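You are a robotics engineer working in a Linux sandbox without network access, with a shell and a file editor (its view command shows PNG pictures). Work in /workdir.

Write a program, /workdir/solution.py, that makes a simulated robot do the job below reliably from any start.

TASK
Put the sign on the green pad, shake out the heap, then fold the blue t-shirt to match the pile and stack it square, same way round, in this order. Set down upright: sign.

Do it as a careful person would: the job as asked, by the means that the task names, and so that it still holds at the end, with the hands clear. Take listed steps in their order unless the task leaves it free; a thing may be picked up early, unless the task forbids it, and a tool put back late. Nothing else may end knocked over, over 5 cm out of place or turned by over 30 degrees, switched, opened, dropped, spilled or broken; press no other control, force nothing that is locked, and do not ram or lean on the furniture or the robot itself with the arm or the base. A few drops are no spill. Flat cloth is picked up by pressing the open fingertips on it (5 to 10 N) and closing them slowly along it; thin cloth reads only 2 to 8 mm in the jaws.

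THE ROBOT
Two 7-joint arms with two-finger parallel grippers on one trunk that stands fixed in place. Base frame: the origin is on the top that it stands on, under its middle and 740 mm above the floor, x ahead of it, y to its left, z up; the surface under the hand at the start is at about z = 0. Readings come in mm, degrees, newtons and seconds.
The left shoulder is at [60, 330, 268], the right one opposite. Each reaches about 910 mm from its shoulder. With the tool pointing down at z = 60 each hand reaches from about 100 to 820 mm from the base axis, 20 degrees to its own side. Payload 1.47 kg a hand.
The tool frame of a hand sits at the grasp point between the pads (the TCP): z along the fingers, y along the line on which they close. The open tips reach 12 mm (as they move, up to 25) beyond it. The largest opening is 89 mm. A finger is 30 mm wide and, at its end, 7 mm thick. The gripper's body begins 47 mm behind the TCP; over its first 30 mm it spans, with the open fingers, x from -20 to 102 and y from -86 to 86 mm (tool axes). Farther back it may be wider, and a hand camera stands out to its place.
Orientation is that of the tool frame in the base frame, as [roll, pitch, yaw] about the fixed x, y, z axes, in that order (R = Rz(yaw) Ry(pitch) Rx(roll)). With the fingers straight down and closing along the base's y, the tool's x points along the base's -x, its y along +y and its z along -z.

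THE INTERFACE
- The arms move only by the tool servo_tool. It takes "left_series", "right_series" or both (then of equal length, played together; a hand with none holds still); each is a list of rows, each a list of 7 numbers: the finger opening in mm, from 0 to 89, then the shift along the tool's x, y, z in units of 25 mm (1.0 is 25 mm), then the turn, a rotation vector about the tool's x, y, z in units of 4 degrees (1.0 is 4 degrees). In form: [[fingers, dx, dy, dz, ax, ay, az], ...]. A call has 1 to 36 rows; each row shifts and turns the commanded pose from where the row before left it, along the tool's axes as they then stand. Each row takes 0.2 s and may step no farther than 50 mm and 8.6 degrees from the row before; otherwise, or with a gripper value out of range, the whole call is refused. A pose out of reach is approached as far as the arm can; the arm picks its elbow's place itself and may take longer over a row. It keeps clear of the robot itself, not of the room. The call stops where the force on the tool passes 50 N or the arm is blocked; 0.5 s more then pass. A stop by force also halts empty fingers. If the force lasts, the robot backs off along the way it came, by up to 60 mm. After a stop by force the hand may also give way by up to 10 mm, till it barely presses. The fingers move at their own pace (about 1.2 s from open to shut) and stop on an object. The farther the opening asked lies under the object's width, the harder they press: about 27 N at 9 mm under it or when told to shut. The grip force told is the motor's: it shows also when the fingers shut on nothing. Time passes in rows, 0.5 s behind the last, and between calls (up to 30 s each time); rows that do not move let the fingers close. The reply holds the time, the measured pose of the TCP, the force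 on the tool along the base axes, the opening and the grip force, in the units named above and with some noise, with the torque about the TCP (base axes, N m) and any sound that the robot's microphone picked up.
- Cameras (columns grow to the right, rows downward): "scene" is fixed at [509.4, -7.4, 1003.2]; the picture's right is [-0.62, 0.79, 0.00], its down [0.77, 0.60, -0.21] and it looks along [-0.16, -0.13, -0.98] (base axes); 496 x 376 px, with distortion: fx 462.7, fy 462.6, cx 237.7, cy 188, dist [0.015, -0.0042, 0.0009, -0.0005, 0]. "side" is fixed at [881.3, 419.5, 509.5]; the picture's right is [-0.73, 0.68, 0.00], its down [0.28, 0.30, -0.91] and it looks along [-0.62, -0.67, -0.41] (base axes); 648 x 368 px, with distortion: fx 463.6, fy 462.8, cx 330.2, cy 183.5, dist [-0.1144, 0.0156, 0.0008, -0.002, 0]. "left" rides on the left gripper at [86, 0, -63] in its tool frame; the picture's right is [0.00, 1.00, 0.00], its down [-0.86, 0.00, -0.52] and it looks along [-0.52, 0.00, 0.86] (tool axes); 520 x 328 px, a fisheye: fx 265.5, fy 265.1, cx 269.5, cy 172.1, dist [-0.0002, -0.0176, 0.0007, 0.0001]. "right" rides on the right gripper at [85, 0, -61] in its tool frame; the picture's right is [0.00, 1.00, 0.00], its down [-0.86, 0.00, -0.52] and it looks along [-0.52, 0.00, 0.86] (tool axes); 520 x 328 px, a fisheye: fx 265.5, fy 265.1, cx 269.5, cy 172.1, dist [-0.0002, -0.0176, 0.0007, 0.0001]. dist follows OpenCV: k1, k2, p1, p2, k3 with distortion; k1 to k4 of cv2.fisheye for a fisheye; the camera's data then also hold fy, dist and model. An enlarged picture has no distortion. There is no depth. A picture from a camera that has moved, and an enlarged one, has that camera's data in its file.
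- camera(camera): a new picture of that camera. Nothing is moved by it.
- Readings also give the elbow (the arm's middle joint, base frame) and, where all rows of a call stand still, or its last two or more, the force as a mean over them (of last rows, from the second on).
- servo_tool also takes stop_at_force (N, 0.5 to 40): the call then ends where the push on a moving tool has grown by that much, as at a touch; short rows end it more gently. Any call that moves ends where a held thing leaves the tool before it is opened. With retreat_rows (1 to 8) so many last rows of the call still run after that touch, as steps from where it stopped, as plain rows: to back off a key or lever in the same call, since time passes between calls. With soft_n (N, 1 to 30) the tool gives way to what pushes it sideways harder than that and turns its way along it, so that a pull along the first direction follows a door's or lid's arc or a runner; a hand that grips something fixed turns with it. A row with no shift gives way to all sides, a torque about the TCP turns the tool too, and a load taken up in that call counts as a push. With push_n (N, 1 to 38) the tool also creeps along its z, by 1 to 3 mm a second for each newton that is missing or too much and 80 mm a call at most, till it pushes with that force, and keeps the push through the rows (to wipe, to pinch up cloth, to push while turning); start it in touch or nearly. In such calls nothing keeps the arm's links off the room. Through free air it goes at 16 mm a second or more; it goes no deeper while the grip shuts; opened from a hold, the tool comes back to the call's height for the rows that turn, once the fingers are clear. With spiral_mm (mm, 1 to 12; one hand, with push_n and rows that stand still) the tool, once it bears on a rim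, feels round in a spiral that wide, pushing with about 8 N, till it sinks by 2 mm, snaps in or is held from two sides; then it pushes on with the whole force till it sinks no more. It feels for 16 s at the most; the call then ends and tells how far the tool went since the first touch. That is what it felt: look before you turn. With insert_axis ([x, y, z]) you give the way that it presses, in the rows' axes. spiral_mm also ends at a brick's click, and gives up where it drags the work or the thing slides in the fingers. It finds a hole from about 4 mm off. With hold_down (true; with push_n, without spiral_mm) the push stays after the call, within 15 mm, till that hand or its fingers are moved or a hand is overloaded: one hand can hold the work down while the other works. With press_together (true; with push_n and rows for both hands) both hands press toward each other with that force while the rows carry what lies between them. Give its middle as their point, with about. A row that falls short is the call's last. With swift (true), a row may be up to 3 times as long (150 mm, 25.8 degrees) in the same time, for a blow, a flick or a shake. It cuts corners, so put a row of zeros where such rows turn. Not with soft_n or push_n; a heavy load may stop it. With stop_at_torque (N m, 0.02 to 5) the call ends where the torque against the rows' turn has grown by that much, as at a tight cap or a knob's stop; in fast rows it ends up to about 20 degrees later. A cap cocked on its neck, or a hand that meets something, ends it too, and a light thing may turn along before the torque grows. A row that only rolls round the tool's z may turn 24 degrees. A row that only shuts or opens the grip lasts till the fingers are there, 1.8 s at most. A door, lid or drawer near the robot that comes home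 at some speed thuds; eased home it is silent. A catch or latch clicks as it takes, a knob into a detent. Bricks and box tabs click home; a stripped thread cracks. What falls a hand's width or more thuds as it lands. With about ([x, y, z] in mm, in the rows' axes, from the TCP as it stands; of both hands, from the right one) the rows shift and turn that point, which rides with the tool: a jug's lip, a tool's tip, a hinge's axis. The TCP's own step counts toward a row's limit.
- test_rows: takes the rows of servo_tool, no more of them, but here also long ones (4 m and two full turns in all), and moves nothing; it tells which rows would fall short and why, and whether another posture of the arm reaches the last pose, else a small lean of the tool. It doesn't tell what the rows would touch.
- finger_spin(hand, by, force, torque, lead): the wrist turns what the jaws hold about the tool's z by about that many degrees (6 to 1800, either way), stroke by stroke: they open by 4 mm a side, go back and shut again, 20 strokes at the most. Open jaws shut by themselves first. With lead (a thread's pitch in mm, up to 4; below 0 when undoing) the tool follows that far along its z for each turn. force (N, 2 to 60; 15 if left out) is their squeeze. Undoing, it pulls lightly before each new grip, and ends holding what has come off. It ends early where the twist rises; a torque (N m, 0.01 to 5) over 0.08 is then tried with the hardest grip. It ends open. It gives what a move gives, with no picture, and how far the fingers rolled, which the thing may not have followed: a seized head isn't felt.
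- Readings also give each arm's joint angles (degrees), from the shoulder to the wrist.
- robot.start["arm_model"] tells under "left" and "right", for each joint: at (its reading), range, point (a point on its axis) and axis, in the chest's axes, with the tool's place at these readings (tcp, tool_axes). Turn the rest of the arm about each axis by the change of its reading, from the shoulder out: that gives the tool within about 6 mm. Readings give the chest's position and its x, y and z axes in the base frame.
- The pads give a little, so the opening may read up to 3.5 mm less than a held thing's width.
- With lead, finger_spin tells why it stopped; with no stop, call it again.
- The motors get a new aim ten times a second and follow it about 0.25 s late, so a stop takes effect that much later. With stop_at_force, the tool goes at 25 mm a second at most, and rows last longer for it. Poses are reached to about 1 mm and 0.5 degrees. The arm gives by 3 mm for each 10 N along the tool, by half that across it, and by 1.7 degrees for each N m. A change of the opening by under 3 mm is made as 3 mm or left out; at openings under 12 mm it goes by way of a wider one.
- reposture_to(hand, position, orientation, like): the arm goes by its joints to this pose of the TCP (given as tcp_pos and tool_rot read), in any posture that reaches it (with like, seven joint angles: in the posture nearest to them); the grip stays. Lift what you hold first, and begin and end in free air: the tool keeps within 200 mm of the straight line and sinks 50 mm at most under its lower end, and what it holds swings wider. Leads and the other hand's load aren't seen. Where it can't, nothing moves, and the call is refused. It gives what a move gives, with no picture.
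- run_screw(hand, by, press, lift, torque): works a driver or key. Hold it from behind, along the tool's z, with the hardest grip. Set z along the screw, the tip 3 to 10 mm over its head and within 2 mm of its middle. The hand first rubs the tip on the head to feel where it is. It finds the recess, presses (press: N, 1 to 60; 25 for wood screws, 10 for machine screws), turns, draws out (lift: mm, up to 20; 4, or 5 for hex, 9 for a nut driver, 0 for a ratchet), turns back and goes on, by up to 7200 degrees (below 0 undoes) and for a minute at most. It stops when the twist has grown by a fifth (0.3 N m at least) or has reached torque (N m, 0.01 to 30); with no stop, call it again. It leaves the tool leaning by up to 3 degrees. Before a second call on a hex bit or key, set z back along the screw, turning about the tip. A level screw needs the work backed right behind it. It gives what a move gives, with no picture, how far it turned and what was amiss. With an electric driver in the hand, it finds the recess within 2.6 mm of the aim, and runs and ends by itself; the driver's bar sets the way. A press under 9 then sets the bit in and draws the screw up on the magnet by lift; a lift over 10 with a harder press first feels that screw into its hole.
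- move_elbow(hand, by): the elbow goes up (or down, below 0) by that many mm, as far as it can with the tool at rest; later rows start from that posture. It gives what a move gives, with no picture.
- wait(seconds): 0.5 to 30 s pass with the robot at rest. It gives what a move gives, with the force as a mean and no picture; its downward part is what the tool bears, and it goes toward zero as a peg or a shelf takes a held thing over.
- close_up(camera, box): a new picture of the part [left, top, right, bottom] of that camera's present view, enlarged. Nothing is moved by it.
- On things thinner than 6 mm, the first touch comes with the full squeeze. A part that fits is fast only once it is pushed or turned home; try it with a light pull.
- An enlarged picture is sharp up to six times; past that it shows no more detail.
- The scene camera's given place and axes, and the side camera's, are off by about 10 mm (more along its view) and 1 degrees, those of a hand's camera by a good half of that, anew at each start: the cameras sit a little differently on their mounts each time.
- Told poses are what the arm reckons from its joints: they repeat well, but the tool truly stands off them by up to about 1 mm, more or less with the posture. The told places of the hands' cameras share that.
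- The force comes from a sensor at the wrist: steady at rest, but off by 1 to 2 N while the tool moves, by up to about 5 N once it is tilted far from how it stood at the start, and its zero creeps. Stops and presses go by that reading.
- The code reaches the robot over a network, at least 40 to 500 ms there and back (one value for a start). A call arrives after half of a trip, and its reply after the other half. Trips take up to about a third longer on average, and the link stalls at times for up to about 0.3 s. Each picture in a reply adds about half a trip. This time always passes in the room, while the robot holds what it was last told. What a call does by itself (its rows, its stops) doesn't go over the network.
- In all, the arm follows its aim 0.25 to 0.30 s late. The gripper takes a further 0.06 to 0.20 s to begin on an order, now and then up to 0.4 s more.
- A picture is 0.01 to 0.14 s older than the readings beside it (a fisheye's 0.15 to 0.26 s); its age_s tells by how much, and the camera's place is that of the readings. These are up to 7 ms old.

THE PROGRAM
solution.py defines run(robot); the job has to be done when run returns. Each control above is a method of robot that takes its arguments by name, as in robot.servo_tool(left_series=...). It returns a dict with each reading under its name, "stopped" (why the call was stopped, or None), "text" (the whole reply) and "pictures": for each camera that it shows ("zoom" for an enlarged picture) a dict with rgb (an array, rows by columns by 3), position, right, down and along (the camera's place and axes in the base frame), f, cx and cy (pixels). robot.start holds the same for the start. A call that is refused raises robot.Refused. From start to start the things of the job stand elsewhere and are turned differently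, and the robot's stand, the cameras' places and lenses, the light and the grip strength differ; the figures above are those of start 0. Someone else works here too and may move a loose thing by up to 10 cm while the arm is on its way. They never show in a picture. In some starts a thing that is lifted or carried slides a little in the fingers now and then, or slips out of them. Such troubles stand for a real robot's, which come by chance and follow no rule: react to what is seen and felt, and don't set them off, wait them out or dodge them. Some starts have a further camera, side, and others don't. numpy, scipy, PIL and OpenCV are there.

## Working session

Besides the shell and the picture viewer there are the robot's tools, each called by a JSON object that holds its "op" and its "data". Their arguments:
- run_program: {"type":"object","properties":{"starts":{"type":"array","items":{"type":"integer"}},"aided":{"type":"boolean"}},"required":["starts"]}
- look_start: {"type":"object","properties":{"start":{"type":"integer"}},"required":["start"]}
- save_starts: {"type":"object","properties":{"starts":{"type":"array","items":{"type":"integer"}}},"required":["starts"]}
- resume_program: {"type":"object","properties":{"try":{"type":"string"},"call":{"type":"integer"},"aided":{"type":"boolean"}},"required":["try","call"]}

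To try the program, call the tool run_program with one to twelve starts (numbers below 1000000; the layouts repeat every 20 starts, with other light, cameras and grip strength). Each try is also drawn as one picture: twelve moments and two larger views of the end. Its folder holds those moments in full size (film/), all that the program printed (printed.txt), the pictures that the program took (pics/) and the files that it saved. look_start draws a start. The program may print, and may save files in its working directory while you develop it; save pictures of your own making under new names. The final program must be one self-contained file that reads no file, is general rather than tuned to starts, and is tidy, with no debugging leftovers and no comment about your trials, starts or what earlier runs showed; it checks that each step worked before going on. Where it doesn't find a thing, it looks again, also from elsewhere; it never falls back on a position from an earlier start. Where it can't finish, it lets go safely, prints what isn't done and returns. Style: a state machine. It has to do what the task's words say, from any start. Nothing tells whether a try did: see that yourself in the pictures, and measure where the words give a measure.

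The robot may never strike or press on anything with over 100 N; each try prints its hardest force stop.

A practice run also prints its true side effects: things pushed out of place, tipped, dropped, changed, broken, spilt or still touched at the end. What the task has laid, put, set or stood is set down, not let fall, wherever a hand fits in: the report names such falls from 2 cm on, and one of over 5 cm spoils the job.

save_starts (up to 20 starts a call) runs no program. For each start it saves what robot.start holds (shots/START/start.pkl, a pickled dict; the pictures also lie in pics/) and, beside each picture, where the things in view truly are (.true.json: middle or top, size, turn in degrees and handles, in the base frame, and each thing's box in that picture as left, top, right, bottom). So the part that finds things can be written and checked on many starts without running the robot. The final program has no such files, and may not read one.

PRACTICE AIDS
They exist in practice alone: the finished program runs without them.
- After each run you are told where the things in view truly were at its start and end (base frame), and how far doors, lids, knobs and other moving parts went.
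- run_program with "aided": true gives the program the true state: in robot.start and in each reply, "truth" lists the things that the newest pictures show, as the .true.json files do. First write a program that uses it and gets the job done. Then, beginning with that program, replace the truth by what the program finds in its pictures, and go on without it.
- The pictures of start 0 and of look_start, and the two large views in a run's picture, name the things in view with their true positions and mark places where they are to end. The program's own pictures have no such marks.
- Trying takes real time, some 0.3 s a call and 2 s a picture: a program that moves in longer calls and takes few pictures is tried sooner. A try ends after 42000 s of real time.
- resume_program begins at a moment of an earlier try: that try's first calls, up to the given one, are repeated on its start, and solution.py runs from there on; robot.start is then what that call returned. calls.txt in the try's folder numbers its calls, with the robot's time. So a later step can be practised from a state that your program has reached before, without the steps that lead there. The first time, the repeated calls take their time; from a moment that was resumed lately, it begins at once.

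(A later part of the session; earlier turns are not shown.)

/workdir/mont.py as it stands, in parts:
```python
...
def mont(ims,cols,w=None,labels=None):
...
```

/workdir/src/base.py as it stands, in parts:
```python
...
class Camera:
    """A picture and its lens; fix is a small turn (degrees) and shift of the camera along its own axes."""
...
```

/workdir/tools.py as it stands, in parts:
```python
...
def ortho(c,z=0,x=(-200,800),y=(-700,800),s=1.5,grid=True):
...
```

```bash
cd /workdir; cut -c1-260 runs/008_start0/log.txt; for s in 1 2 3 10 17; do echo "--- $s"; grep -E "calib|pad|far edge|sign \[|variant|reach|meet" runs/008_start$s/log.txt | cut -c1-330; done
```

```text
== survey 1
 #1 look_from real 8 t=2.7  | l [340, 199, 560, 0, 23, -11] F[0.0, -0.1, 0.0] w88.7 | r [340, -380, 560, 0, 25, -5] F[-0.9, 0.0, 0.2] w88.7
   #2 truth [[481, 28, 9], [378, -7, 1], [472, 122, 8], [461, -49, 1]] neck [280, 50, 4] top 131.0 open 0.12
   #3 truth [[481, 28, 9], [378, -7, 1], [472, 122, 8], [461, -49, 1]] neck [280, 50, 4] top 131.0 open 0.12
pad [ 593. -355.] [122.  45.] 88.8 pile [ 390. -419.] [348. 278.] 0.0
 #4 look_from real 23 t=5.5  | l [342, 6, 375, 20, 22, -15] F[0.0, -0.2, 0.1] w88.7 | r [423, -424, 484, 50, -7, 31] F[-0.5, 0.9, 0.1] w88.7
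   #5 truth [[481, 28, 9], [378, -7, 1], [472, 122, 8], [461, -49, 1]] neck [280, 50, 4] top 131.0 open 0.12
   #6 truth [[481, 28, 9], [378, -7, 1], [472, 122, 8], [461, -49, 1]] neck [280, 50, 4] top 131.0 open 0.12
 #7 look_from real 34 t=7.9  | l [402, 26, 515, -20, 34, -12] F[-0.4, 0.0, 0.0] w88.7 | r [342, -594, 285, 20, 43, 3] F[-1.4, 0.0, 0.1] w88.7
   #8 truth [[481, 28, 9], [378, -7, 1], [472, 122, 8], [461, -49, 1]] neck [280, 50, 4] top 131.0 open 0.12
   #9 truth [[481, 28, 9], [378, -7, 1], [472, 122, 8], [461, -49, 1]] neck [280, 50, 4] top 131.0 open 0.12
 #10 look_from real 44 t=10.0  | l [402, 6, 445, -45, 25, -68] F[0.4, -0.2, -0.4] w88.7 | r [422, -424, 204, 0, 8, -1] F[-0.4, -0.3, 0.0] w88.7
   #11 truth [[481, 28, 9], [378, -7, 1], [472, 122, 8], [461, -49, 1]] neck [280, 50, 4] top 131.0 open 0.12
   #12 truth [[481, 28, 9], [378, -7, 1], [472, 122, 8], [461, -49, 1]] neck [280, 50, 4] top 131.0 open 0.12
 #13 look_from real 56 t=12.1  | l [482, -84, 285, -60, 33, -51] F[0.1, -0.3, -0.1] w88.7 | r [413, -464, 305, -55, -7, -28] F[0.6, -0.5, 0.5] w88.7
   #14 truth [[481, 28, 9], [378, -7, 1], [472, 122, 8], [461, -49, 1]] neck [280, 50, 4] top 131.0 open 0.12
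   #15 truth [[481, 28, 9], [378, -7, 1], [472, 122, 8], [461, -49, 1]] neck [280, 50, 4] top 131.0 open 0.12
 #16 look_from real 69 t=14.8  | l [463, -4, 315, -115, -40, -65] F[1.2, -0.5, 0.1] w88.7 | r [443, -405, 375, -100, 32, -17] F[-1.1, -0.5, -0.2] w88.7
   #17 truth [[481, 28, 9], [378, -7, 1], [472, 122, 8], [461, -49, 1]] neck [280, 50, 4] top 131.0 open 0.12
   #18 truth [[481, 28, 9], [378, -7, 1], [472, 122, 8], [461, -49, 1]] neck [280, 50, 4] top 131.0 open 0.12
calib 11 [437.76, -418.84, 36.38, -0.02, -0.18, 0.05, 1.71, -3.17, 1.88, 0.5, 0.11, 0.17, -4.35, 2.75, -15.24] 0.46662905712145175 0.18861715099463286
 #19 look_from real 81 t=17.6  | l [377, 215, 520, -20, 23, -8] F[-0.2, -0.1, 0.1] w88.7 | r [386, -409, 430, -14, 23, -6] F[-0.8, -0.3, 0.1] w88.7
   #20 truth [[481, 28, 9], [378, -7, 1], [472, 122, 8], [461, -49, 1]] neck [280, 50, 4] top 131.0 open 0.12
   #21 truth [[481, 28, 9], [378, -7, 1], [472, 122, 8], [461, -49, 1]] neck [280, 50, 4] top 131.0 open 0.12
pad [ 592. -347.] [126.  48.] -90.0 pile [ 383. -414.] [362. 288.] 0.0
far edge 698.0
== fetch_sign 1
 #22 look_from real 92 t=20.3  | r [477, -193, 520, 18, 23, 7] F[-1.1, 0.3, 0.0] w88.7
   #23 truth [[481, 28, 9], [378, -7, 1], [472, 122, 8], [461, -49, 1]] neck [280, 50, 4] top 131.0 open 0.12
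sign [(array([ 574., -145.]), array([79., 24.]), -74.5)]
 #24 hover real 100 t=23.0  | r [574, -145, 160, 105, 0, 0] F[-0.4, 0.1, 0.0] w70.0
   #25 truth [[481, 28, 9], [378, -7, 1], [472, 122, 8], [461, -49, 1]] neck [280, 50, 4] top 131.0 open 0.12
sign [(array([ 574., -146.]), array([78., 26.]), -74.1)]
 #26 fetch_sign real 107 t=25.0  | r [574, -147, 51, 106, 0, 0] F[0.0, -0.5, 0.3] w70.0
 #27 fetch_sign real 112 t=27.1  | r [574, -147, 14, 106, 0, 0] F[0.1, 0.3, 0.0] w70.0
 #28 fetch_sign real 118 t=29.4  | r [574, -147, 14, 106, 0, 0] F[0.1, 0.2, 0.1] w26.0
== place_sign 1
 #29 place_sign real 129 t=32.6  | r [597, -348, 30, 90, 0, 0] F[0.0, 0.1, -0.5] w26.0
 #30 place_sign real 135 t=34.6 stopped in row 7 (right hand): the force on the tool changed by as muc | r [598, -348, 20, 90, 0, 0] F[0.0, 0.0, 0.4] w26.0
 #31 leave_sign real 143 t=37.1  | r [598, -348, 75, 90, 0, 0] F[-0.1, 0.3, 0.0] w35.2
== check_sign 1
 #32 hover real 146 t=38.6  | r [598, -348, 160, 90, 0, 0] F[-0.1, -0.1, 0.0] w70.0
   #33 truth [[481, 28, 9], [378, -7, 1], [472, 122, 8], [461, -49, 1]] neck [280, 50, 4] top 131.0 open 0.12
sign [(array([ 597., -348.]), array([76., 26.]), -90.0)]
variant 98 (-155, 25) 0 0
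 #34 run real 156 t=42.4  | l [625, 30, 402, -155, 14, -7] F[-0.3, -0.5, 0.1] w50.0 | r [228, 30, 400, 25, 0, 0] F[-0.3, 0.2, 0.2] w50.0
 #35 run real 162 t=44.9  | l [523, 29, 201, -155, 0, 0] F[0.0, -0.1, 0.0] w50.0 | r [328, 30, 200, 25, 0, 0] F[-0.3, 0.2, 0.2] w50.0
   #36 truth [[481, 28, 9], [378, -7, 1], [472, 122, 8], [461, -49, 1]] neck [280, 50, 4] top 131.0 open 0.12
 #37 run real 169 t=46.8  | l [524, 29, 201, -155, 0, 0] F[-0.4, 0.1, 0.0] w0.0 | r [328, 30, 201, 25, 0, 0] F[-0.2, 0.4, 0.3] w0.0
 #38 run real 175 t=49.1  | l [523, 158, 330, -155, 0, 0] F[0.0, -0.1, 0.2] w0.0 | r [329, 161, 331, 25, 0, 0] F[-0.2, -0.1, 0.3] w0.0
 #39 run real 180 t=50.6  | l [523, 98, 461, -155, 3, -2] F[-0.2, -0.1, 0.1] w0.0 | r [328, 100, 461, 25, 1, 2] F[-0.2, 0.2, 0.0] w0.0
 #40 run real 190 t=54.1  | l [371, -211, 461, -90, 10, -17] F[0.2, 0.0, 0.1] w0.0 | r [288, -389, 460, 90, 0, 0] F[-0.2, 0.2, 0.1] w0.0
 #41 run real 197 t=55.7  | l [259, -320, 452, -65, 8, -27] F[0.3, 0.3, -0.4] w0.0 | r [259, -516, 450, 115, 0, 0] F[-0.2, 0.2, 0.2] w0.0
 #42 run real 202 t=56.9  | l [219, -319, 452, -65, 6, -25] F[0.2, 0.0, 0.1] w0.0 | r [219, -516, 450, 115, 0, 0] F[-0.3, 0.1, 0.2] w0.0
 #43 run real 208 t=58.6  | l [183, -320, 451, -65, 5, -26] F[0.1, -0.1, -0.1] w0.0 | r [185, -516, 451, 115, 0, 0] F[0.2, 0.1, 0.1] w0.0
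   #44 truth [[481, 28, 9], [378, -7, 1], [472, 122, 8], [461, -49, 1]] neck [280, 50, 4] top 131.0 open 0.12
 #45 run real 220 t=61.2  | l [368, -321, 263, -65, 7, -15] F[0.1, 0.0, 0.1] w0.0 | r [369, -516, 260, 115, 0, 0] F[-0.2, 0.1, 0.2] w0.0
 #46 run real 230 t=63.7  | l [553, -321, 87, -65, 17, -22] F[0.1, -0.2, 0.0] w0.0 | r [553, -516, 86, 115, 0, 0] F[-0.2, 0.1, 0.1] w0.0
   #47 truth [[481, 28, 9], [378, -7, 1], [472, 122, 8], [461, -49, 1]] neck [280, 50, 4] top 131.0 open 0.12
 #48 run real 242 t=66.3  | l [554, -322, 300, -65, 24, -32] F[0.1, -0.1, -0.1] w0.0 | r [554, -516, 300, 115, 0, 0] F[-0.1, 0.0, 0.1] w0.0
 #49 run real 256 t=69.4  | l [330, 330, 300, -90, 0, 0] F[0.0, -0.2, 0.2] w0.0 | r [329, -220, 300, 0, 0, 0] F[-0.1, -0.1, 0.3] w0.0
 #50 run real 266 t=71.7  | l [235, 334, 30, -90, 0, 0] F[-0.1, 0.0, 0.5] w0.0 | r [203, -215, 30, 0, 0, 0] F[-0.4, 0.2, 0.2] w0.0
 #51 run real 274 t=73.6  | l [219, 334, 30, -90, -15, 0] F[0.1, -0.3, 0.3] w0.0 | r [189, -215, 30, 0, -12, -9] F[0.3, -0.1, 0.3] w0.0
 #52 run real 284 t=75.8  | l [209, 450, 500, 30, 0, 0] F[-0.4, 0.3, 0.2] w0.0 | r [209, -230, 500, 0, 0, 0] F[-0.1, -0.2, 0.4] w0.0
 #53 run real 290 t=77.5  | l [180, 450, 500, 30, 0, 0] F[-0.2, -0.2, 0.1] w0.0 | r [180, -230, 501, 0, 0, 0] F[0.0, -0.1, 0.0] w0.0
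 #54 run real 294 t=78.6  | l [140, 450, 500, 30, -30, 0] F[0.5, -0.2, 0.1] w0.0 | r [140, -230, 501, 0, -30, 0] F[1.1, 0.2, 0.2] w0.0
--- 1
pad [ 588. -349.] [126.  48.] -90.0 pile [ 380. -425.] [360. 286.] 0.0
calib 12 [437.42, -423.05, 36.33, -0.0, -0.78, 0.12, 5.68, -0.88, 5.28, -0.02, 0.16, 0.24, 0.41, 0.75, 4.69] 0.3045049190097302 0.15248388302660248
pad [ 587. -347.] [126.  46.] -90.0 pile [ 379. -424.] [362. 288.] 0.0
far edge 660.0
sign [(array([ 572., -157.]), array([78., 25.]), 68.2)]
sign [(array([ 572., -159.]), array([78., 26.]), 67.4)]
sign [(array([ 592., -346.]), array([76., 24.]), -90.0)]
variant 113 (-180, 0) 0 50
--- 2
pad [ 582. -345.] [126.  48.] -90.0 pile [ 374. -423.] [360. 286.] 0.0
calib 11 [437.41, -424.12, 36.93, -0.52, 0.4, -0.49, -1.46, -3.7, 6.71, -0.15, -0.13, -0.41, -0.88, -3.52, 2.55] 0.33522313854314234 0.16213948921118787
pad [ 587. -347.] [126.  46.] -90.0 pile [ 380. -425.] [364. 286.] 0.0
far edge 660.0
sign [(array([ 587., -161.]), array([78., 24.]), 78.1)]
sign [(array([ 586., -162.]), array([77., 26.]), 77.5)]
sign [(array([ 593., -347.]), array([78., 26.]), -90.0)]
variant 98 (-180, 0) 12 30
 #39 run real 179 t=50.2  left hand out of reach, approached as far as the arm can: row 3 (row 3: the arm is stretched; short by 30.0 mm and 1.0 degrees) | l [524, 113, 433, -180, -9, -2] F[0.2, 0.3, -0.2] w0.0 | r [327, 100, 460, 0, 13, 2] F[-0.1, -0.3, 0.3] w0.0
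--- 3
pad [ 583. -335.] [126.  46.] -90.0 pile [ 375. -410.] [358. 284.] 0.0
calib 12 [436.88, -425.36, 35.51, 0.32, 0.17, 0.06, 1.89, -1.64, 8.85, -0.46, -0.59, 0.26, 7.6, 1.91, 1.59] 0.382390694142714 0.1868244310406775
pad [ 586. -349.] [126.  48.] -90.0 pile [ 378. -426.] [364. 288.] 0.0
far edge 660.0
sign [(array([ 600., -148.]), array([78., 25.]), 57.3)]
sign [(array([ 598., -148.]), array([78., 26.]), 57.5)]
sign [(array([ 591., -350.]), array([76., 26.]), -90.0)]
variant 98 (0, 0) 0 30
--- 10
pad [ 609. -342.] [124.  46.] -90.0 pile [ 400. -413.] [356. 282.] 0.0
calib 11 [449.13, -416.1, 36.79, -0.02, -0.02, -0.49, 0.22, 4.84, 0.37, 0.41, -0.21, 0.56, -1.39, 2.22, -0.1] 0.4613862816391361 0.1517630192322446
pad [ 600. -341.] [126.  48.] -90.0 pile [ 393. -415.] [362. 286.] 0.0
far edge 662.0
sign [(array([ 564., -147.]), array([78., 25.]), -71.6)]
sign [(array([ 564., -149.]), array([77., 26.]), -71.6)]
sign [(array([ 605., -341.]), array([78., 26.]), -90.0)]
variant 98 (-45, -45) 0 60
--- 17
pad [ 592. -324.] [124.  47.] -85.0 pile [ 393. -413.] [349. 277.] 2.7
calib 12 [448.08, -413.85, 37.02, -0.08, -0.27, 0.15, 2.84, 2.29, 0.35, 0.59, -0.19, -0.39, 2.51, -3.02, -16.22] 0.283927448967205 0.1527633768635882
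pad [ 594. -329.] [127.  49.] -85.7 pile [ 392. -415.] [363. 288.] 4.4
far edge 660.0
sign [(array([ 571., -131.]), array([79., 25.]), -86.8)]
sign [(array([ 570., -134.]), array([77., 26.]), -87.9)]
sign [(array([ 601., -328.]), array([77., 27.]), -85.9)]
variant 85 (-155, 25) 8 70
 #39 run real 196 t=56.3  left hand out of reach, approached as far as the arm can: row 3 (row 3: the arm is stretched; short by 7.0 mm and 0.0 degrees) | l [511, 102, 455, -155, -6, -1] F[-0.1, 0.1, 0.2] w0.0 | r [340, 100, 460, 25, 10, 3] F[0.1, 0.0, 0.1] w0.0
 #46 run real 254 t=70.2  left hand out of reach, approached as far as the arm can: row 1 (row 1: the arm is stretched; short by 51.0 mm and 2.0 degrees) | l [369, -333, 261, -65, 15, -40] F[-0.1, 0.8, -0.5] w0.0 | r [408, -504, 226, 115, 0, 8] F[0.4, 0.1, 0.2] w0.0
 #48 run real 261 t=71.5  left hand out of reach, approached as far as the arm can: row 1 (row 1: the arm is stretched; short by 22.0 mm and 10.0 degrees) | l [369, -333, 261, -65, 15, -40] F[-0.2, 0.9, -0.5] w0.0 | r [407, -503, 263, 115, 0, 4] F[-0.1, 0.2, -0.2] w0.0
 #49 run real 273 t=74.2  left hand out of reach, approached as far as the arm can: row 6 (row 6: joint 6, 7 at its end (1 is at the shoulder); short by 53.0 mm and 4.0 degrees) | l [338, 182, 291, -84, 4, -9] F[0.4, 0.3, 0.2] w0.0 | r [341, -260, 294, 17, 0, 0] F[0.0, -0.1, 0.0] w0.0
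 #50 run real 281 t=76.2  left hand out of reach, approached as far as the arm can: row 5 (row 5: the arm would meet the robot's body; short by 23.0 mm and 1.0 degrees) | l [258, 299, 93, -89, 1, -2] F[-0.3, 0.1, 0.4] w0.0 | r [227, -221, 76, 3, 0, 0] F[0.1, -0.2, 0.0] w0.0
 #51 run real 286 t=77.2  left hand out of reach, approached as far as the arm can: row 1 (row 1: the arm would meet the robot's body; short by 39.0 mm and 8.0 degrees) | l [258, 299, 93, -89, 1, -2] F[0.2, 0.0, 0.5] w0.0 | r [209, -219, 53, 1, -6, -4] F[0.1, 0.0, 0.2] w0.0
 #52 run real 291 t=78.1  left hand out of reach, approached as far as the arm can: row 1 (row 1: the arm would meet the robot's body; short by 35.0 mm and 9.0 degrees) | l [254, 313, 128, -78, 1, -2] F[-0.6, -0.3, 0.2] w0.0 | r [209, -220, 127, 1, -5, -4] F[0.6, -0.1, 0.0] w0.0
 #53 run real 295 t=79.1  left hand out of reach, approached as far as the arm can: row 1 (row 1: the arm would meet the robot's body; short by 67.0 mm and 18.0 degrees) | l [254, 313, 128, -78, 1, -2] F[-0.3, 0.1, 0.4] w0.0 | r [204, -222, 189, 1, -4, -3] F[0.1, -0.1, -0.2] w0.0
 #54 run real 299 t=80.1  left hand out of reach, approached as far as the arm can: row 1 (row 1: the arm would meet the robot's body; short by 68.0 mm and 19.0 degrees) | l [254, 313, 128, -78, 1, -2] F[-0.3, 0.1, 0.2] w0.0 | r [195, -223, 242, 1, -8, -3] F[0.3, 0.3, 0.3] w0.0
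```

```bash
cd /workdir; cat e4.py; cat tools.py mont.py; ls v | head -80; ls runs; ls runs/006_start0 | head -20
```

```text
def run(robot):
    robot = Rec(robot, 6600)
    a = Arms(robot)
    V = {0: dict(across=0, shake="v", end="y", first="S"), 1: dict(across=1, shake="h", end="x", first="S"),
         2: dict(across=0, shake="h", end="x", first="S"), 3: dict(across=1, shake="v", end="y", first="S"),
         4: dict(across=1, shake="h", end="none", first="top"), 5: dict(across=0, shake="v", end="sh", first="S")}[START % 6]
    T = {}
    def see(*cams):
        for c in cams:
            a.look(c); t = truth(a.seen)
            if t: T.update(t)
        say("   truth", np.array(T["own_corners"]).astype(int).tolist(), "neck", T["neck"], "c", T["centre"], "open", T["lies_open"])
        return np.array(T["own_corners"], float)
    def twist_for(h, xy, closing):
        out = radial(h, xy)
        return out + wrap(closing + 90 - out, 180)
    def pinch(grabs, over=110, again=0):
        low = {}
        for h, (tip, outward) in grabs.items():
            u = unit(outward[:2]); xy = tip[:2] - u * ((30 if V["across"] else 22) + 12 * again)
            low[h] = reach(h, xy, 5, twist_for(h, xy, heading(u) + 90 * (V["across"] + again)), limit=635)
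        up = {h: reach(h, p, max(over, 110), p[3]) for h, p in low.items()}
        a.go({**up, "grip": {h: 50 for h in low}, "step": 100}, {**up}, {**low, "step": 40})
        log(a, "at", low)
        a.go({"grip": {h: 50 for h in low}, "rows": 2}, *[{"grip": {h: g for h in low}} for g in (36, 24, 12, 0, 0)], push_n=6)
        if a.last["stopped"]:
            log(a, "stopped", low); a.go({"grip": {h: 0 for h in low}})
        log(a, "pinched", low)
        bad = {h: g for h, g in grabs.items() if a.last[h + "_gripper_width"] < 0.5 and not os.getcwd().startswith("/tmp")}
        if bad:
            if again: raise TimeoutError
            release(list(bad)); pinch(bad, over, 1)
    def shake(base, n=2):
        d = vec(0, 0, -130, 0, 0, 0) if V["shake"] == "v" else vec(-110, 0, -20, 0, 0, 0)
        return [{h: p + d * k for h, p in base.items()} | {"step": 140} for _ in range(n) for k in (1, 0)]
    def eye(h, xy, z=480):
        out = radial(h, xy)
        return reach(h, np.asarray(xy[:2]) - toward(out) * 40, z, lean=25)
    def park(h): return pose((250, 600 * SIDE[h]), 450, 50 * SIDE[h])
    def hang_and_lay(h, extra={}):
        s, o = SIDE[h], OTHER[h]
        y0 = -60 if h == "left" else 210
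        top = reach(h, (420, 60 * s), 1020)
        p = a.pose(h); p = reach(h, p, max(p[2], 250), p[3])
        a.go({h: p, "step": 80, **extra}, {h: top, o: reach(o, (380, -480 * s), 420, 60 * s, lean=0) + vec(0, 0, 0, 0, 10, 80 * s), "step": 100}, {h: top}, *shake({h: top}), {h: top, "rows": 3})
        log(a, "hung"); c = see("side", o)
        k = int(np.argmin(c[:, 2])); length = top[2] - c[k, 2]
        say("   length", length, k)
        z0 = length + 10
        y1 = -40 if h == "left" else 160
        a.go({h: reach(h, (420, y1), z0), o: park(o), "step": 70}, {h: reach(h, (420, y1 + 330 * s), max(z0 - 400, 60)), "step": 70},
             {h: reach(h, (420, y1 + 470 * s), max(z0 - 440, 60)), o: eye(o, (420, y1 - 30 * s)), "step": 70})
        log(a, "laid"); c = see("scene", o, "side")
        return k, c, length
    def stretch(base, most):
        u = np.append(unit(base["left"][:2] - base["right"][:2]), [0, 0, 0, 0])
        a.go({h: base[h] + u * most / 2 * SIDE[h] for h in HANDS}, step=5, stop_at_force=3); log(a, "stretched")
        d = np.linalg.norm(a.pose("left")[:3] - a.pose("right")[:3]); say("   span", d)
        return d
    def pair(x, y, z, d): return {h: reach(h, (x, y + SIDE[h] * d / 2), z, radial(h, (x, y + SIDE[h] * d / 2))) for h in HANDS}
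    def release(hands):
        a.go({"grip": {h: 45 for h in hands}, "rows": 3}, {h: reach(h, a.pose(h), a.pose(h)[2] + 110, a.pose(h)[3]) for h in hands})

    c = see("scene")
    mid = np.array(T["centre"])
    h = "left" if c[2][1] > 0 else "right"
    a.go({k: pose((330, 330 * SIDE[k]), 400, 0) if k == h else park(k) for k in HANDS}, step=96)
    if V["first"] == "top":
        p = reach(h, mid, 105, 0)
        a.go({h: reach(h, mid, 180, 0), "grip": {h: 40}}, {h: p}, {"grip": {h: 0}}); log(a, "top pinch")
        for _ in range(3):
            k, c, length = hang_and_lay(h)
            o = OTHER[h]
            pinch({o: (c[k], vec(0, -SIDE[h]))})
            a.go({h: reach(h, a.pose(h), 250), o: reach(o, a.pose(o), 350, a.pose(o)[3]), "step": 80}); release([h]); h = o
        hang_and_lay(h)
        return
    pinch({h: (c[2] + vec(0, 8 * SIDE[h], 0), c[2] - mid)}, 200)
    k, c, length = hang_and_lay(h)
    o = OTHER[h]
    pinch({o: (c[k], vec(0, -SIDE[h]))})
    d = length - 70
    base = pair(480, 110, 680, d)
    a.go({o: reach(o, a.pose(o), 300, a.pose(o)[3]), "step": 80}, {**base, "step": 90}, {**base}, *shake(base), {**base, "rows": 2}); log(a, "diagonal")
    c = see("side", "scene")
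    drop = 680 - c[:, 2].min()
    a.go({**pair(560, 110, drop + 10, d), "step": 70}, {**pair(250, 110, drop - 330, d), "step": 70}, {**pair(200, 100, 70, min(d, 740)), "step": 60}); log(a, "diag laid")
    c = see("side", "scene")
    release([o])
    a.go({o: eye(o, (430, 120 * SIDE[o] + 50), 560)}, step=96); c = see("scene", o)
    pinch({o: (c[3], vec(1, 0))})
    base = pair(480, 110, 760, 680)
    a.go({**{k: reach(k, a.pose(k), 300, a.pose(k)[3]) for k in HANDS}, "step": 80}, {**base, "step": 90}); log(a, "sleeves")
    d = stretch(base, 300) - 15
    base = pair(480, 110, 760, d)
    a.go(base, *shake(base), {**base, "rows": 2}); c = see("side", "scene")
    drop = 760 - c[:2, 2].min()
    if V["end"] == "sh":
        a.go({**pair(700, 110, drop - 130, d), "step": 70}, {**pair(600, 110, 150, d), "step": 70}, {**pair(230, 110, 60, d), "step": 60}); log(a, "sl laid")
        see("side", "scene"); release(HANDS)
        a.go({k: eye(k, (430, 110 + 150 * SIDE[k]), 600) for k in HANDS}, step=96); see("left", "right", "side")
        a.go({k: park(k) for k in HANDS}, step=96); see("scene"); robot.wait(seconds=3); log(a, "end")
        return
    a.go({**pair(230, 110, drop + 10, d), "step": 70}, {**pair(600, 110, drop - 400, d), "step": 70}, {**pair(480, 110, 70, min(d, 720)), "step": 60}); log(a, "sl laid")
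    release(HANDS)
    a.go({k: eye(k, (400, 110 + 170 * SIDE[k]), 600) for k in HANDS}, step=96); c = see("left", "right", "side")
    i = int(c[1][1] > c[0][1])
    pinch({"left": (c[i], vec(-1, 1)), "right": (c[1 - i], vec(-1, -1))})
    base = pair(450, 110, 880, 400)
    a.go({**{k: reach(k, a.pose(k), 300, a.pose(k)[3]) for k in HANDS}, "step": 80}, {**base, "step": 90}); log(a, "hem")
    d = stretch(base, 220) - 8
    base = pair(450, 110, 880, d)
    a.go(base, *shake(base), {**base, "rows": 3}); c = see("side", "scene")
    drop = 880 - min(c[2:, 2].min(), T["neck"][2])
    if V["end"] == "x":
        a.go({**pair(720, 130, drop + 10, d), "step": 70}, {**pair(720, 130, 300, d), "step": 70}, {**pair(560, 130, 100, d), "step": 60}, {**pair(190, 130, 25, d), "step": 50})
    else:
        def along(y, z): return {"left": reach("left", (400 + d / 2, y), z), "right": reach("right", (400 - d / 2 + 40, y), z)}
        def turned(t, z): return {k: reach(k, vec(410, 110 - 150 * t) + toward(90 - 90 * t) * SIDE[k] * d / 2, z) for k in HANDS}
        a.go({**turned(0.33, 860), "step": 70}, {**turned(0.66, 830), "step": 70}, {**turned(0.9, drop + 10), "step": 70}); log(a, "turned"); see("side")
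        def row(y, z): return {k: reach(k, vec(430, y) + toward(9) * SIDE[k] * d / 2, z) for k in HANDS}
        a.go({**row(130, 380), "step": 70}, {**row(380, 30), "step": 70})
    log(a, "flat"); see("side", "scene"); release(HANDS)
    a.go({k: eye(k, (430, 110 + 150 * SIDE[k]), 600) for k in HANDS}, step=96); see("left", "right", "side")
    a.go({k: park(k) for k in HANDS}, step=96); see("scene"); robot.wait(seconds=3); log(a, "end")
import pickle,glob,os,sys,cv2,json,time,numpy as np
exec(open('/workdir/src/base.py').read()); exec(open('/workdir/src/see.py').read())
from mont import mont
def cam(f,fix=np.zeros(6)):
    c=Camera(pickle.load(open(f,'rb')),fix); c.table=table_tone(c,table_tone(c)); return c
def ortho(c,z=0,x=(-200,800),y=(-700,800),s=1.5,grid=True):
    xs=np.arange(x[1],x[0],-s); ys=np.arange(y[1],y[0],-s)
    X,Y=np.meshgrid(xs,ys,indexing='ij')
    uv=c.project(np.stack([X,Y,np.full_like(X,z)],-1)).astype(np.float32)
    im=cv2.remap(np.ascontiguousarray(c.rgb[...,::-1]),uv[...,0],uv[...,1],cv2.INTER_CUBIC)
    if grid:
        for gx in range(int(np.ceil(x[0]/100))*100,x[1],100):
            for gy in range(int(np.ceil(y[0]/100))*100,y[1],100):
                p=(int((y[1]-gy)/s),int((x[1]-gx)/s)); cv2.circle(im,p,2,(0,255,255) if gx and gy else (0,0,255),-1)
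    return im
def sheet(run,pat,out='v/a.jpg',cols=3,w=600):
    fs=[f for f in sorted(glob.glob(f'/workdir/runs/{run}/raw/*.pkl')) if any(p in os.path.basename(f) for p in pat) and '000_' not in f]
    cv2.imwrite(out,mont([np.ascontiguousarray(pickle.load(open(f,'rb'))['rgb'][...,::-1]) for f in fs],cols,w,[os.path.basename(f)[:-4] for f in fs]))
def draw(view,cloth=None,lie=None,pts=(),crop=(60,760,-620,560),s=1.0):
    u,w,br=np.moveaxis(view.tone+vec(-.6,-.19,5.0),-1,0); r=br-(u+w)/3
    im=np.clip(np.exp(np.stack([r+u,r+w,r],-1))-4,0,255).astype(np.uint8)
    im=np.ascontiguousarray(cv2.resize(im,None,fx=s,fy=s,interpolation=cv2.INTER_CUBIC))
    P=lambda p:tuple(np.rint((cell(p)[::-1]+.5)*s-.5).astype(int).tolist())
    if cloth is not None:
        for p,f in zip(cloth.outline,cloth.free): cv2.circle(im,P(p),1 if s>1.4 else 0,(255,255,255) if f else (255,0,255),-1)
    if lie is not None:
        for p,m in zip(lie.place(MODEL),lie.met): cv2.circle(im,P(p),1,(0,255,0) if m else (0,0,255),-1)
    for k,p in enumerate(pts): cv2.circle(im,P(p),4,(0,255,255) if k==0 else (255,255,0),1)
    a=P((crop[0],crop[2])); b=P((crop[1],crop[3]))
    return np.ascontiguousarray(im[a[1]:b[1],a[0]:b[0]][::-1,::-1])
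import cv2,numpy as np,sys
def mont(ims,cols,w=None,labels=None):
    ims=[cv2.imread(i) if isinstance(i,str) else i for i in ims]
    if w is None: w=max(i.shape[1] for i in ims)
    ims=[cv2.resize(i,(w,int(i.shape[0]*w/i.shape[1])),interpolation=cv2.INTER_AREA if i.shape[1]>w else cv2.INTER_CUBIC) for i in ims]
    h=max(i.shape[0] for i in ims)
    rows=(len(ims)+cols-1)//cols
    o=np.zeros((rows*h,cols*w,3),np.uint8)
    for k,i in enumerate(ims):
        if i.ndim==2: i=cv2.cvtColor(i,cv2.COLOR_GRAY2BGR)
        i=i.copy()
        if labels: cv2.putText(i,str(labels[k]),(4,16),0,0.5,(0,255,255),2)
        o[k//cols*h:k//cols*h+i.shape[0],k%cols*w:k%cols*w+w]=i
    return o
if __name__=='__main__':
    import os
    out,cols,w=sys.argv[1],int(sys.argv[2]),int(sys.argv[3])
    f=sys.argv[4:]
    cv2.imwrite(out,mont(f,cols,w,[os.path.basename(x)[:-4] for x in f]))
a.jpg
b.jpg
002_start0
003_start0
003_start1
003_start12
003_start17
003_start2
003_start3
003_start4
003_start5
003_start6
003_start7
003_start8
003_start9
004_start1
005_start1
006_start0
006_start1
006_start2
006_start3
006_start4
006_start5
007_start0
007_start1
007_start10
007_start17
007_start2
007_start3
008_start0
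008_start1
008_start10
008_start17
008_start2
008_start3
calls.txt
film
film.png
log.txt
pics
printed.txt
raw
rec.pkl
solution.py
```

```bash
cd /workdir; cat mock.py
```

```text
"""kinematic mock with a crude renderer and a scripted cloth"""
import sys,os,pickle,json,shutil,numpy as np,cv2
from scipy.spatial.transform import Rotation as Ro
st=int(sys.argv[1]); shutil.rmtree(f'/tmp/m/start{st}',ignore_errors=True); os.makedirs(f'/tmp/m/start{st}'); os.chdir(f'/tmp/m/start{st}')
G={}; exec(open(sys.argv[2] if len(sys.argv)>2 else '/workdir/solution.py').read(),G)
S=pickle.load(open(f'/workdir/shots/{st%20}/start.pkl','rb'))
tr={}
for f in ('scene','side','right'):
    for t in json.load(open(f'/workdir/shots/{st%20}/pics/000_{f}.true.json'))['things']: tr.setdefault(t['name'],t)
turned,vec,OUT=G['turned'],G['vec'],G['OUTLINE']; L=G['LENGTH']
rng=np.random.default_rng(st)
def rect(c,s,yaw): return np.array(c[:2])+turned(vec([1,1],[-1,1],[-1,-1],[1,-1])*s[:2]/2,yaw)
def layer(items):
    im=np.zeros((2000,1400,4),np.uint8)
    for poly,col in items:
        if len(poly)==3 and np.isscalar(poly[0]): cv2.circle(im,(int(poly[0]+300),int(poly[1]+1100)),int(poly[2]),(*col,255),-1)
        else: cv2.fillPoly(im,[np.rint(np.asarray(poly)+[300,1100]).astype(np.int32)],(*col,255))
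    return im
BLUE=(52,78,118)
def clip(poly,n,d):
    out=[]
    for p,q in zip(poly,np.roll(poly,-1,0)):
        a,b=p@n-d,q@n-d
        if a<=0: out.append(p)
        if a*b<0: out.append(p+(q-p)*a/(a-b))
    return np.array(out)
def shirt(poly,o,t):
    P=lambda q:o+turned(q,t); c=P(vec(0,-240))
    return [(P(poly),BLUE),(P(vec([-60,-160],[60,-160],[60,-185],[-60,-185])),(200,200,195)),((*c,46),(200,200,195)),((*c,38),BLUE),((*c,17),(225,130,40))]
class R:
    Refused=ValueError; start=S
    def __init__(s):
        s.p={h:np.array(S[h+'_tcp_pos']) for h in('left','right')}; s.R={h:Ro.from_euler('xyz',S[h+'_tool_rot'],degrees=True).as_matrix() for h in s.p}; s.t=0
        s.w={h:89. for h in s.p}; s.stage=0; s.held=False; s.sign=[np.array(tr['sign']['centre'][:2]),tr['sign']['yaw'],0]; s.mount={}; s.rays={}
        for h in s.p:
            c=G['Camera'](S['pictures'][h]); s.mount[h]=(s.R[h].T@(c.pos-s.p[h]),c.axes@s.R[h],rng.normal(size=6)*[.45,.45,.45,4,4,4])
            v,u=np.indices(c.rgb.shape[:2]); u=(u-c.c[0])/c.f[0]; v=(v-c.c[1])/c.f[1]; r=np.hypot(u,v)+1e-9; t=r.copy(); k=c.dist
            for _ in range(8): t=r/np.polyval([k[3],k[2],k[1],k[0],1],t*t)
            s.rays[h]=np.stack([u/r*np.sin(t),v/r*np.sin(t),np.cos(t)],-1)
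    def tip(s,h): return s.p[h]+25*s.R[h][:,2]
    def rep(s,txt=''):
        r=dict(S); r.pop('pictures'); r['text']=txt; r['time']=round(s.t,1); r['stopped']=None
        for h in s.p:
            r[h+'_tcp_pos']=s.p[h].tolist(); r[h+'_tool_rot']=Ro.from_matrix(s.R[h]).as_euler('xyz',degrees=True).tolist()
            r[h+'_gripper_width']=25.5 if s.held and h=='right' else max(s.w[h],4.); r[h+'_grasp_force']=25 if r[h+'_gripper_width']>s.w[h] else 0
        return r
    def servo_tool(s,swift=False,**k):
        txt=''; assert not (swift and 'push_n' in k)
        for h in s.p:
            rows=k.get(h+'_series') or []
            assert len(rows)<=36
            for x in rows:
                m=3 if swift else 1
                assert np.linalg.norm(x[1:4])*25<=50*m and np.linalg.norm(x[4:])*4<=8.6*m and 0<=x[0]<=89,(x,swift)
                s.p[h]=s.p[h]+s.R[h]@np.array(x[1:4])*25; s.R[h]=s.R[h]@Ro.from_rotvec(np.array(x[4:])*4,degrees=True).as_matrix(); s.w[h]=x[0]
                z=s.R[h][:,2]; w=s.p[h]-247*z-G['SHOULDER'][h]; al=w@z; d=np.hypot(al,np.linalg.norm(w-al*z)-76)
                if d>640: txt+=f'{h} reach {d:.0f} {s.tip(h).round()} '
                if s.tip(h)[2]<-.5: txt+=f'reach BELOW {h} '
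                if h=='right':
                    if s.held and x[0]>26: s.held=False; s.sign=[s.tip(h)[:2],G['heading'](s.R[h][:,0]),6]
                    elif x[0]<25 and np.linalg.norm(s.tip(h)-[*s.sign[0],18])<12: s.held=True
            if rows: n=len(rows)
        if 'push_n' in k: s.stage+=1; s.t+=2
        s.t+=n*.2+.9
        return s.rep(txt)
    def scene(s):
        p=tr.get('folded tour t-shirt',dict(centre=[375,-426,35],yaw=91)); pad=tr['green pad']; o=np.array(p['centre'][:2])+turned(vec(0,186),p['yaw'])
        folded=lambda:clip(clip(clip(OUT,vec(1,0),143),vec(-1,0),143),vec(0,-1),372)
        st=s.stage; O=vec(440,395)
        if st==0: cloth=[((386,15,105),BLUE),(rect((450,110),vec(110,70),50),BLUE)]
        elif st==1: cloth=[(vec([380,-60],[410,-60],[470,150],[470,450],[330,450],[330,30],[370,20]),BLUE)]
        elif st==2: cloth=shirt(clip(OUT,G['unit']((390,-516)),G['unit']((390,-516))@vec(300,-240)),vec(275,325),53)
        elif st==3: cloth=shirt(clip(OUT,vec(-1,0),215),O,0)
        elif st==4: cloth=shirt(clip(OUT,vec(-1,0),143),O,0)
        elif st==5: cloth=shirt(clip(clip(OUT,vec(-1,0),143),vec(1,0),143),O,0)
        else: cloth=[]
        if st in(3,4): cloth[0]=(clip(cloth[0][0],vec(1,0),662),BLUE)
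        sg=[] if s.held else [(s.sign[2]+z,layer([(rect(s.sign[0],vec(80,26),s.sign[1]),(190,55,50))])) for z in(0,10,20,30,40)]
        out=[(0,layer([(vec([-140,-900],[655,-900],[655,510],[-140,510]),(200,165,108))])),(3,layer(cloth)),(6,layer([(rect(pad['top'],vec(130,56),pad['yaw']),(85,130,95))])),
             *sg,(20,layer(shirt(folded(),o+[-6,8],p['yaw']-2))),(45,layer(shirt(folded(),o,p['yaw'])))]
        if st>5: out.append((60,layer(shirt(folded(),o+[4,-3],p['yaw']))))
        return sorted(out,key=lambda x:x[0])
    def camera(s,camera):
        s.t+=.2; pic=dict(S['pictures'][camera])
        if camera in s.p:
            o,ax,f=s.mount[camera]; pic['position']=s.p[camera]+s.R[camera]@o; pic['right'],pic['down'],pic['along']=ax@s.R[camera].T
            c=G['Camera'](pic,f); d=s.rays[camera]@c.axes; im=np.full(d.shape,(140,140,135),np.float32)
            for z,lay in s.scene():
                q=c.pos+d*((z-c.pos[2])/np.minimum(d[...,2],-1e-3))[...,None]
                m=cv2.remap(lay,(q[...,0]+300).astype(np.float32),(q[...,1]+1100).astype(np.float32),cv2.INTER_LINEAR).astype(np.float32)
                im=im*(1-m[...,3:]/255)+m[...,:3]
            pic['rgb']=np.clip(im+rng.normal(size=im.shape)*2,0,255).astype(np.uint8)
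        return dict(stopped=None,text='',pictures={camera:pic})
    def wait(s,seconds): s.t+=seconds; return s.rep()
r=R(); G['run'](r); print('mock end t',round(r.t),'true fix',{h:m[2].round(2).tolist() for h,m in r.mount.items()})
```

```bash
cd /workdir; python3 -c "
from tools import *
import glob
ims=[];lab=[]
for s in range(6):
    fs=[f for f in sorted(glob.glob(f'runs/006_start{s}/raw/*_scene.pkl'))][2:7]
    for f in fs:
        c=Camera(pickle.load(open(f,'rb')))
        ims.append(ortho(c,0,(0,760),(-600,620),3.2)); lab.append(f'{s}:'+os.path.basename(f)[:3])
    for k in range(5-len(fs)): ims.append(np.zeros_like(ims[0])); lab.append('')
cv2.imwrite('v/a.jpg',mont(ims,5,380,lab))
"; grep -E "laid|truth|pinched|span|length" runs/006_start0/log.txt | cut -c1-220 | head -40
```

```text
   truth [[481, 28, 9], [378, -7, 1], [472, 122, 8], [461, -49, 1]] neck [280.0, 50.0, 4.0] c [386.0, 15.0, 41.0] open 0.12
[pinched] real 319 t=10.3 n=4  | l [458, 111, 5, -39, 0, 0] F[-0.9, -0.4, 5.9] w5.3
   truth [[397, -7, 269], [435, 107, 512], [419, 59, 1020], [358, 99, 330]] neck [495.0, 43.0, 649.0] c [425.0, 55.0, 614.0] open 0.06
   length 751.0 0
[laid] real 828 t=22.4 n=8  | l [419, 429, 320, 16, 0, 0] F[-0.2, -0.4, -0.3] w4.4 | r [388, -95, 481, 36, 20, 15] F[-1.2, 0.4, -0.2] w88.7
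   truth [[411, -126, 11], [362, 142, 5], [423, 431, 321], [318, -31, 1]] neck [382.0, 303.0, 10.0] c [380.0, 183.0, 76.0] open 0.26
[pinched] real 1175 t=29.8 n=13  | r [413, -104, 3, 0, 0, 0] F[-0.4, 0.2, 6.1] w4.1
   truth [[482, -227, 678], [515, 44, 376], [482, 449, 682], [479, -34, 204]] neck [477.0, 317.0, 337.0] c [479.0, 122.0, 497.0] open 0.15
[diag laid] real 1653 t=40.3 n=17  | l [199, 442, 69, 38, 0, 0] F[-0.1, -0.3, 0.4] w4.4 | r [197, -240, 67, 33, 0, 0] F[-0.7, -0.1, -0.2] w4.1
   truth [[201, -240, 66], [430, 60, 17], [201, 445, 71], [513, -19, 1]] neck [450.0, 333.0, 2.0] c [304.0, 126.0, 13.0] open 0.55
   truth [[221, -271, 8], [430, 60, 17], [201, 444, 71], [513, -19, 1]] neck [450.0, 333.0, 2.0] c [304.0, 126.0, 11.0] open 0.56
[pinched] real 2150 t=52.1 n=25  | r [490, -17, 4, 90, 0, 0] F[-0.7, -0.2, 6.5] w4.8
   span 670.0009857902761
   truth [[474, -159, 317], [453, 303, 313], [481, 441, 763], [486, -210, 749]] neck [492.0, 97.0, 624.0] c [475.0, 86.0, 623.0] open 0.1
[sl laid] real 2619 t=64.0 n=31  | l [477, 450, 69, 16, 0, 1] F[0.2, -6.7, 0.1] w4.4 | r [483, -221, 72, 14, 0, 0] F[-0.3, 6.3, -0.4] w4.8
   truth [[185, -148, 2], [189, 303, 1], [458, 373, 1], [464, -214, 10]] neck [478.0, 87.0, 2.0] c [418.0, 67.0, 12.0] open 0.51
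[pinched] real 2796 t=78.5 n=38  left hand out of reach, approached as far as the arm can: row 7 (row 7: joint 2, 4 at its end (1 is at the shoulder); short by 0.0 mm and 0.0 degrees) | l [205, 291, 57, 45, -1, 1] F[-0.4
[pinched] real 2878 t=86.4 n=41  left hand out of reach, approached as far as the arm can: row 7 (row 7: joint 2, 4 at its end (1 is at the shoulder); short by 0.0 mm and 0.0 degrees) | l [214, 279, 40, -45, 0, 0] F[-0.2
```

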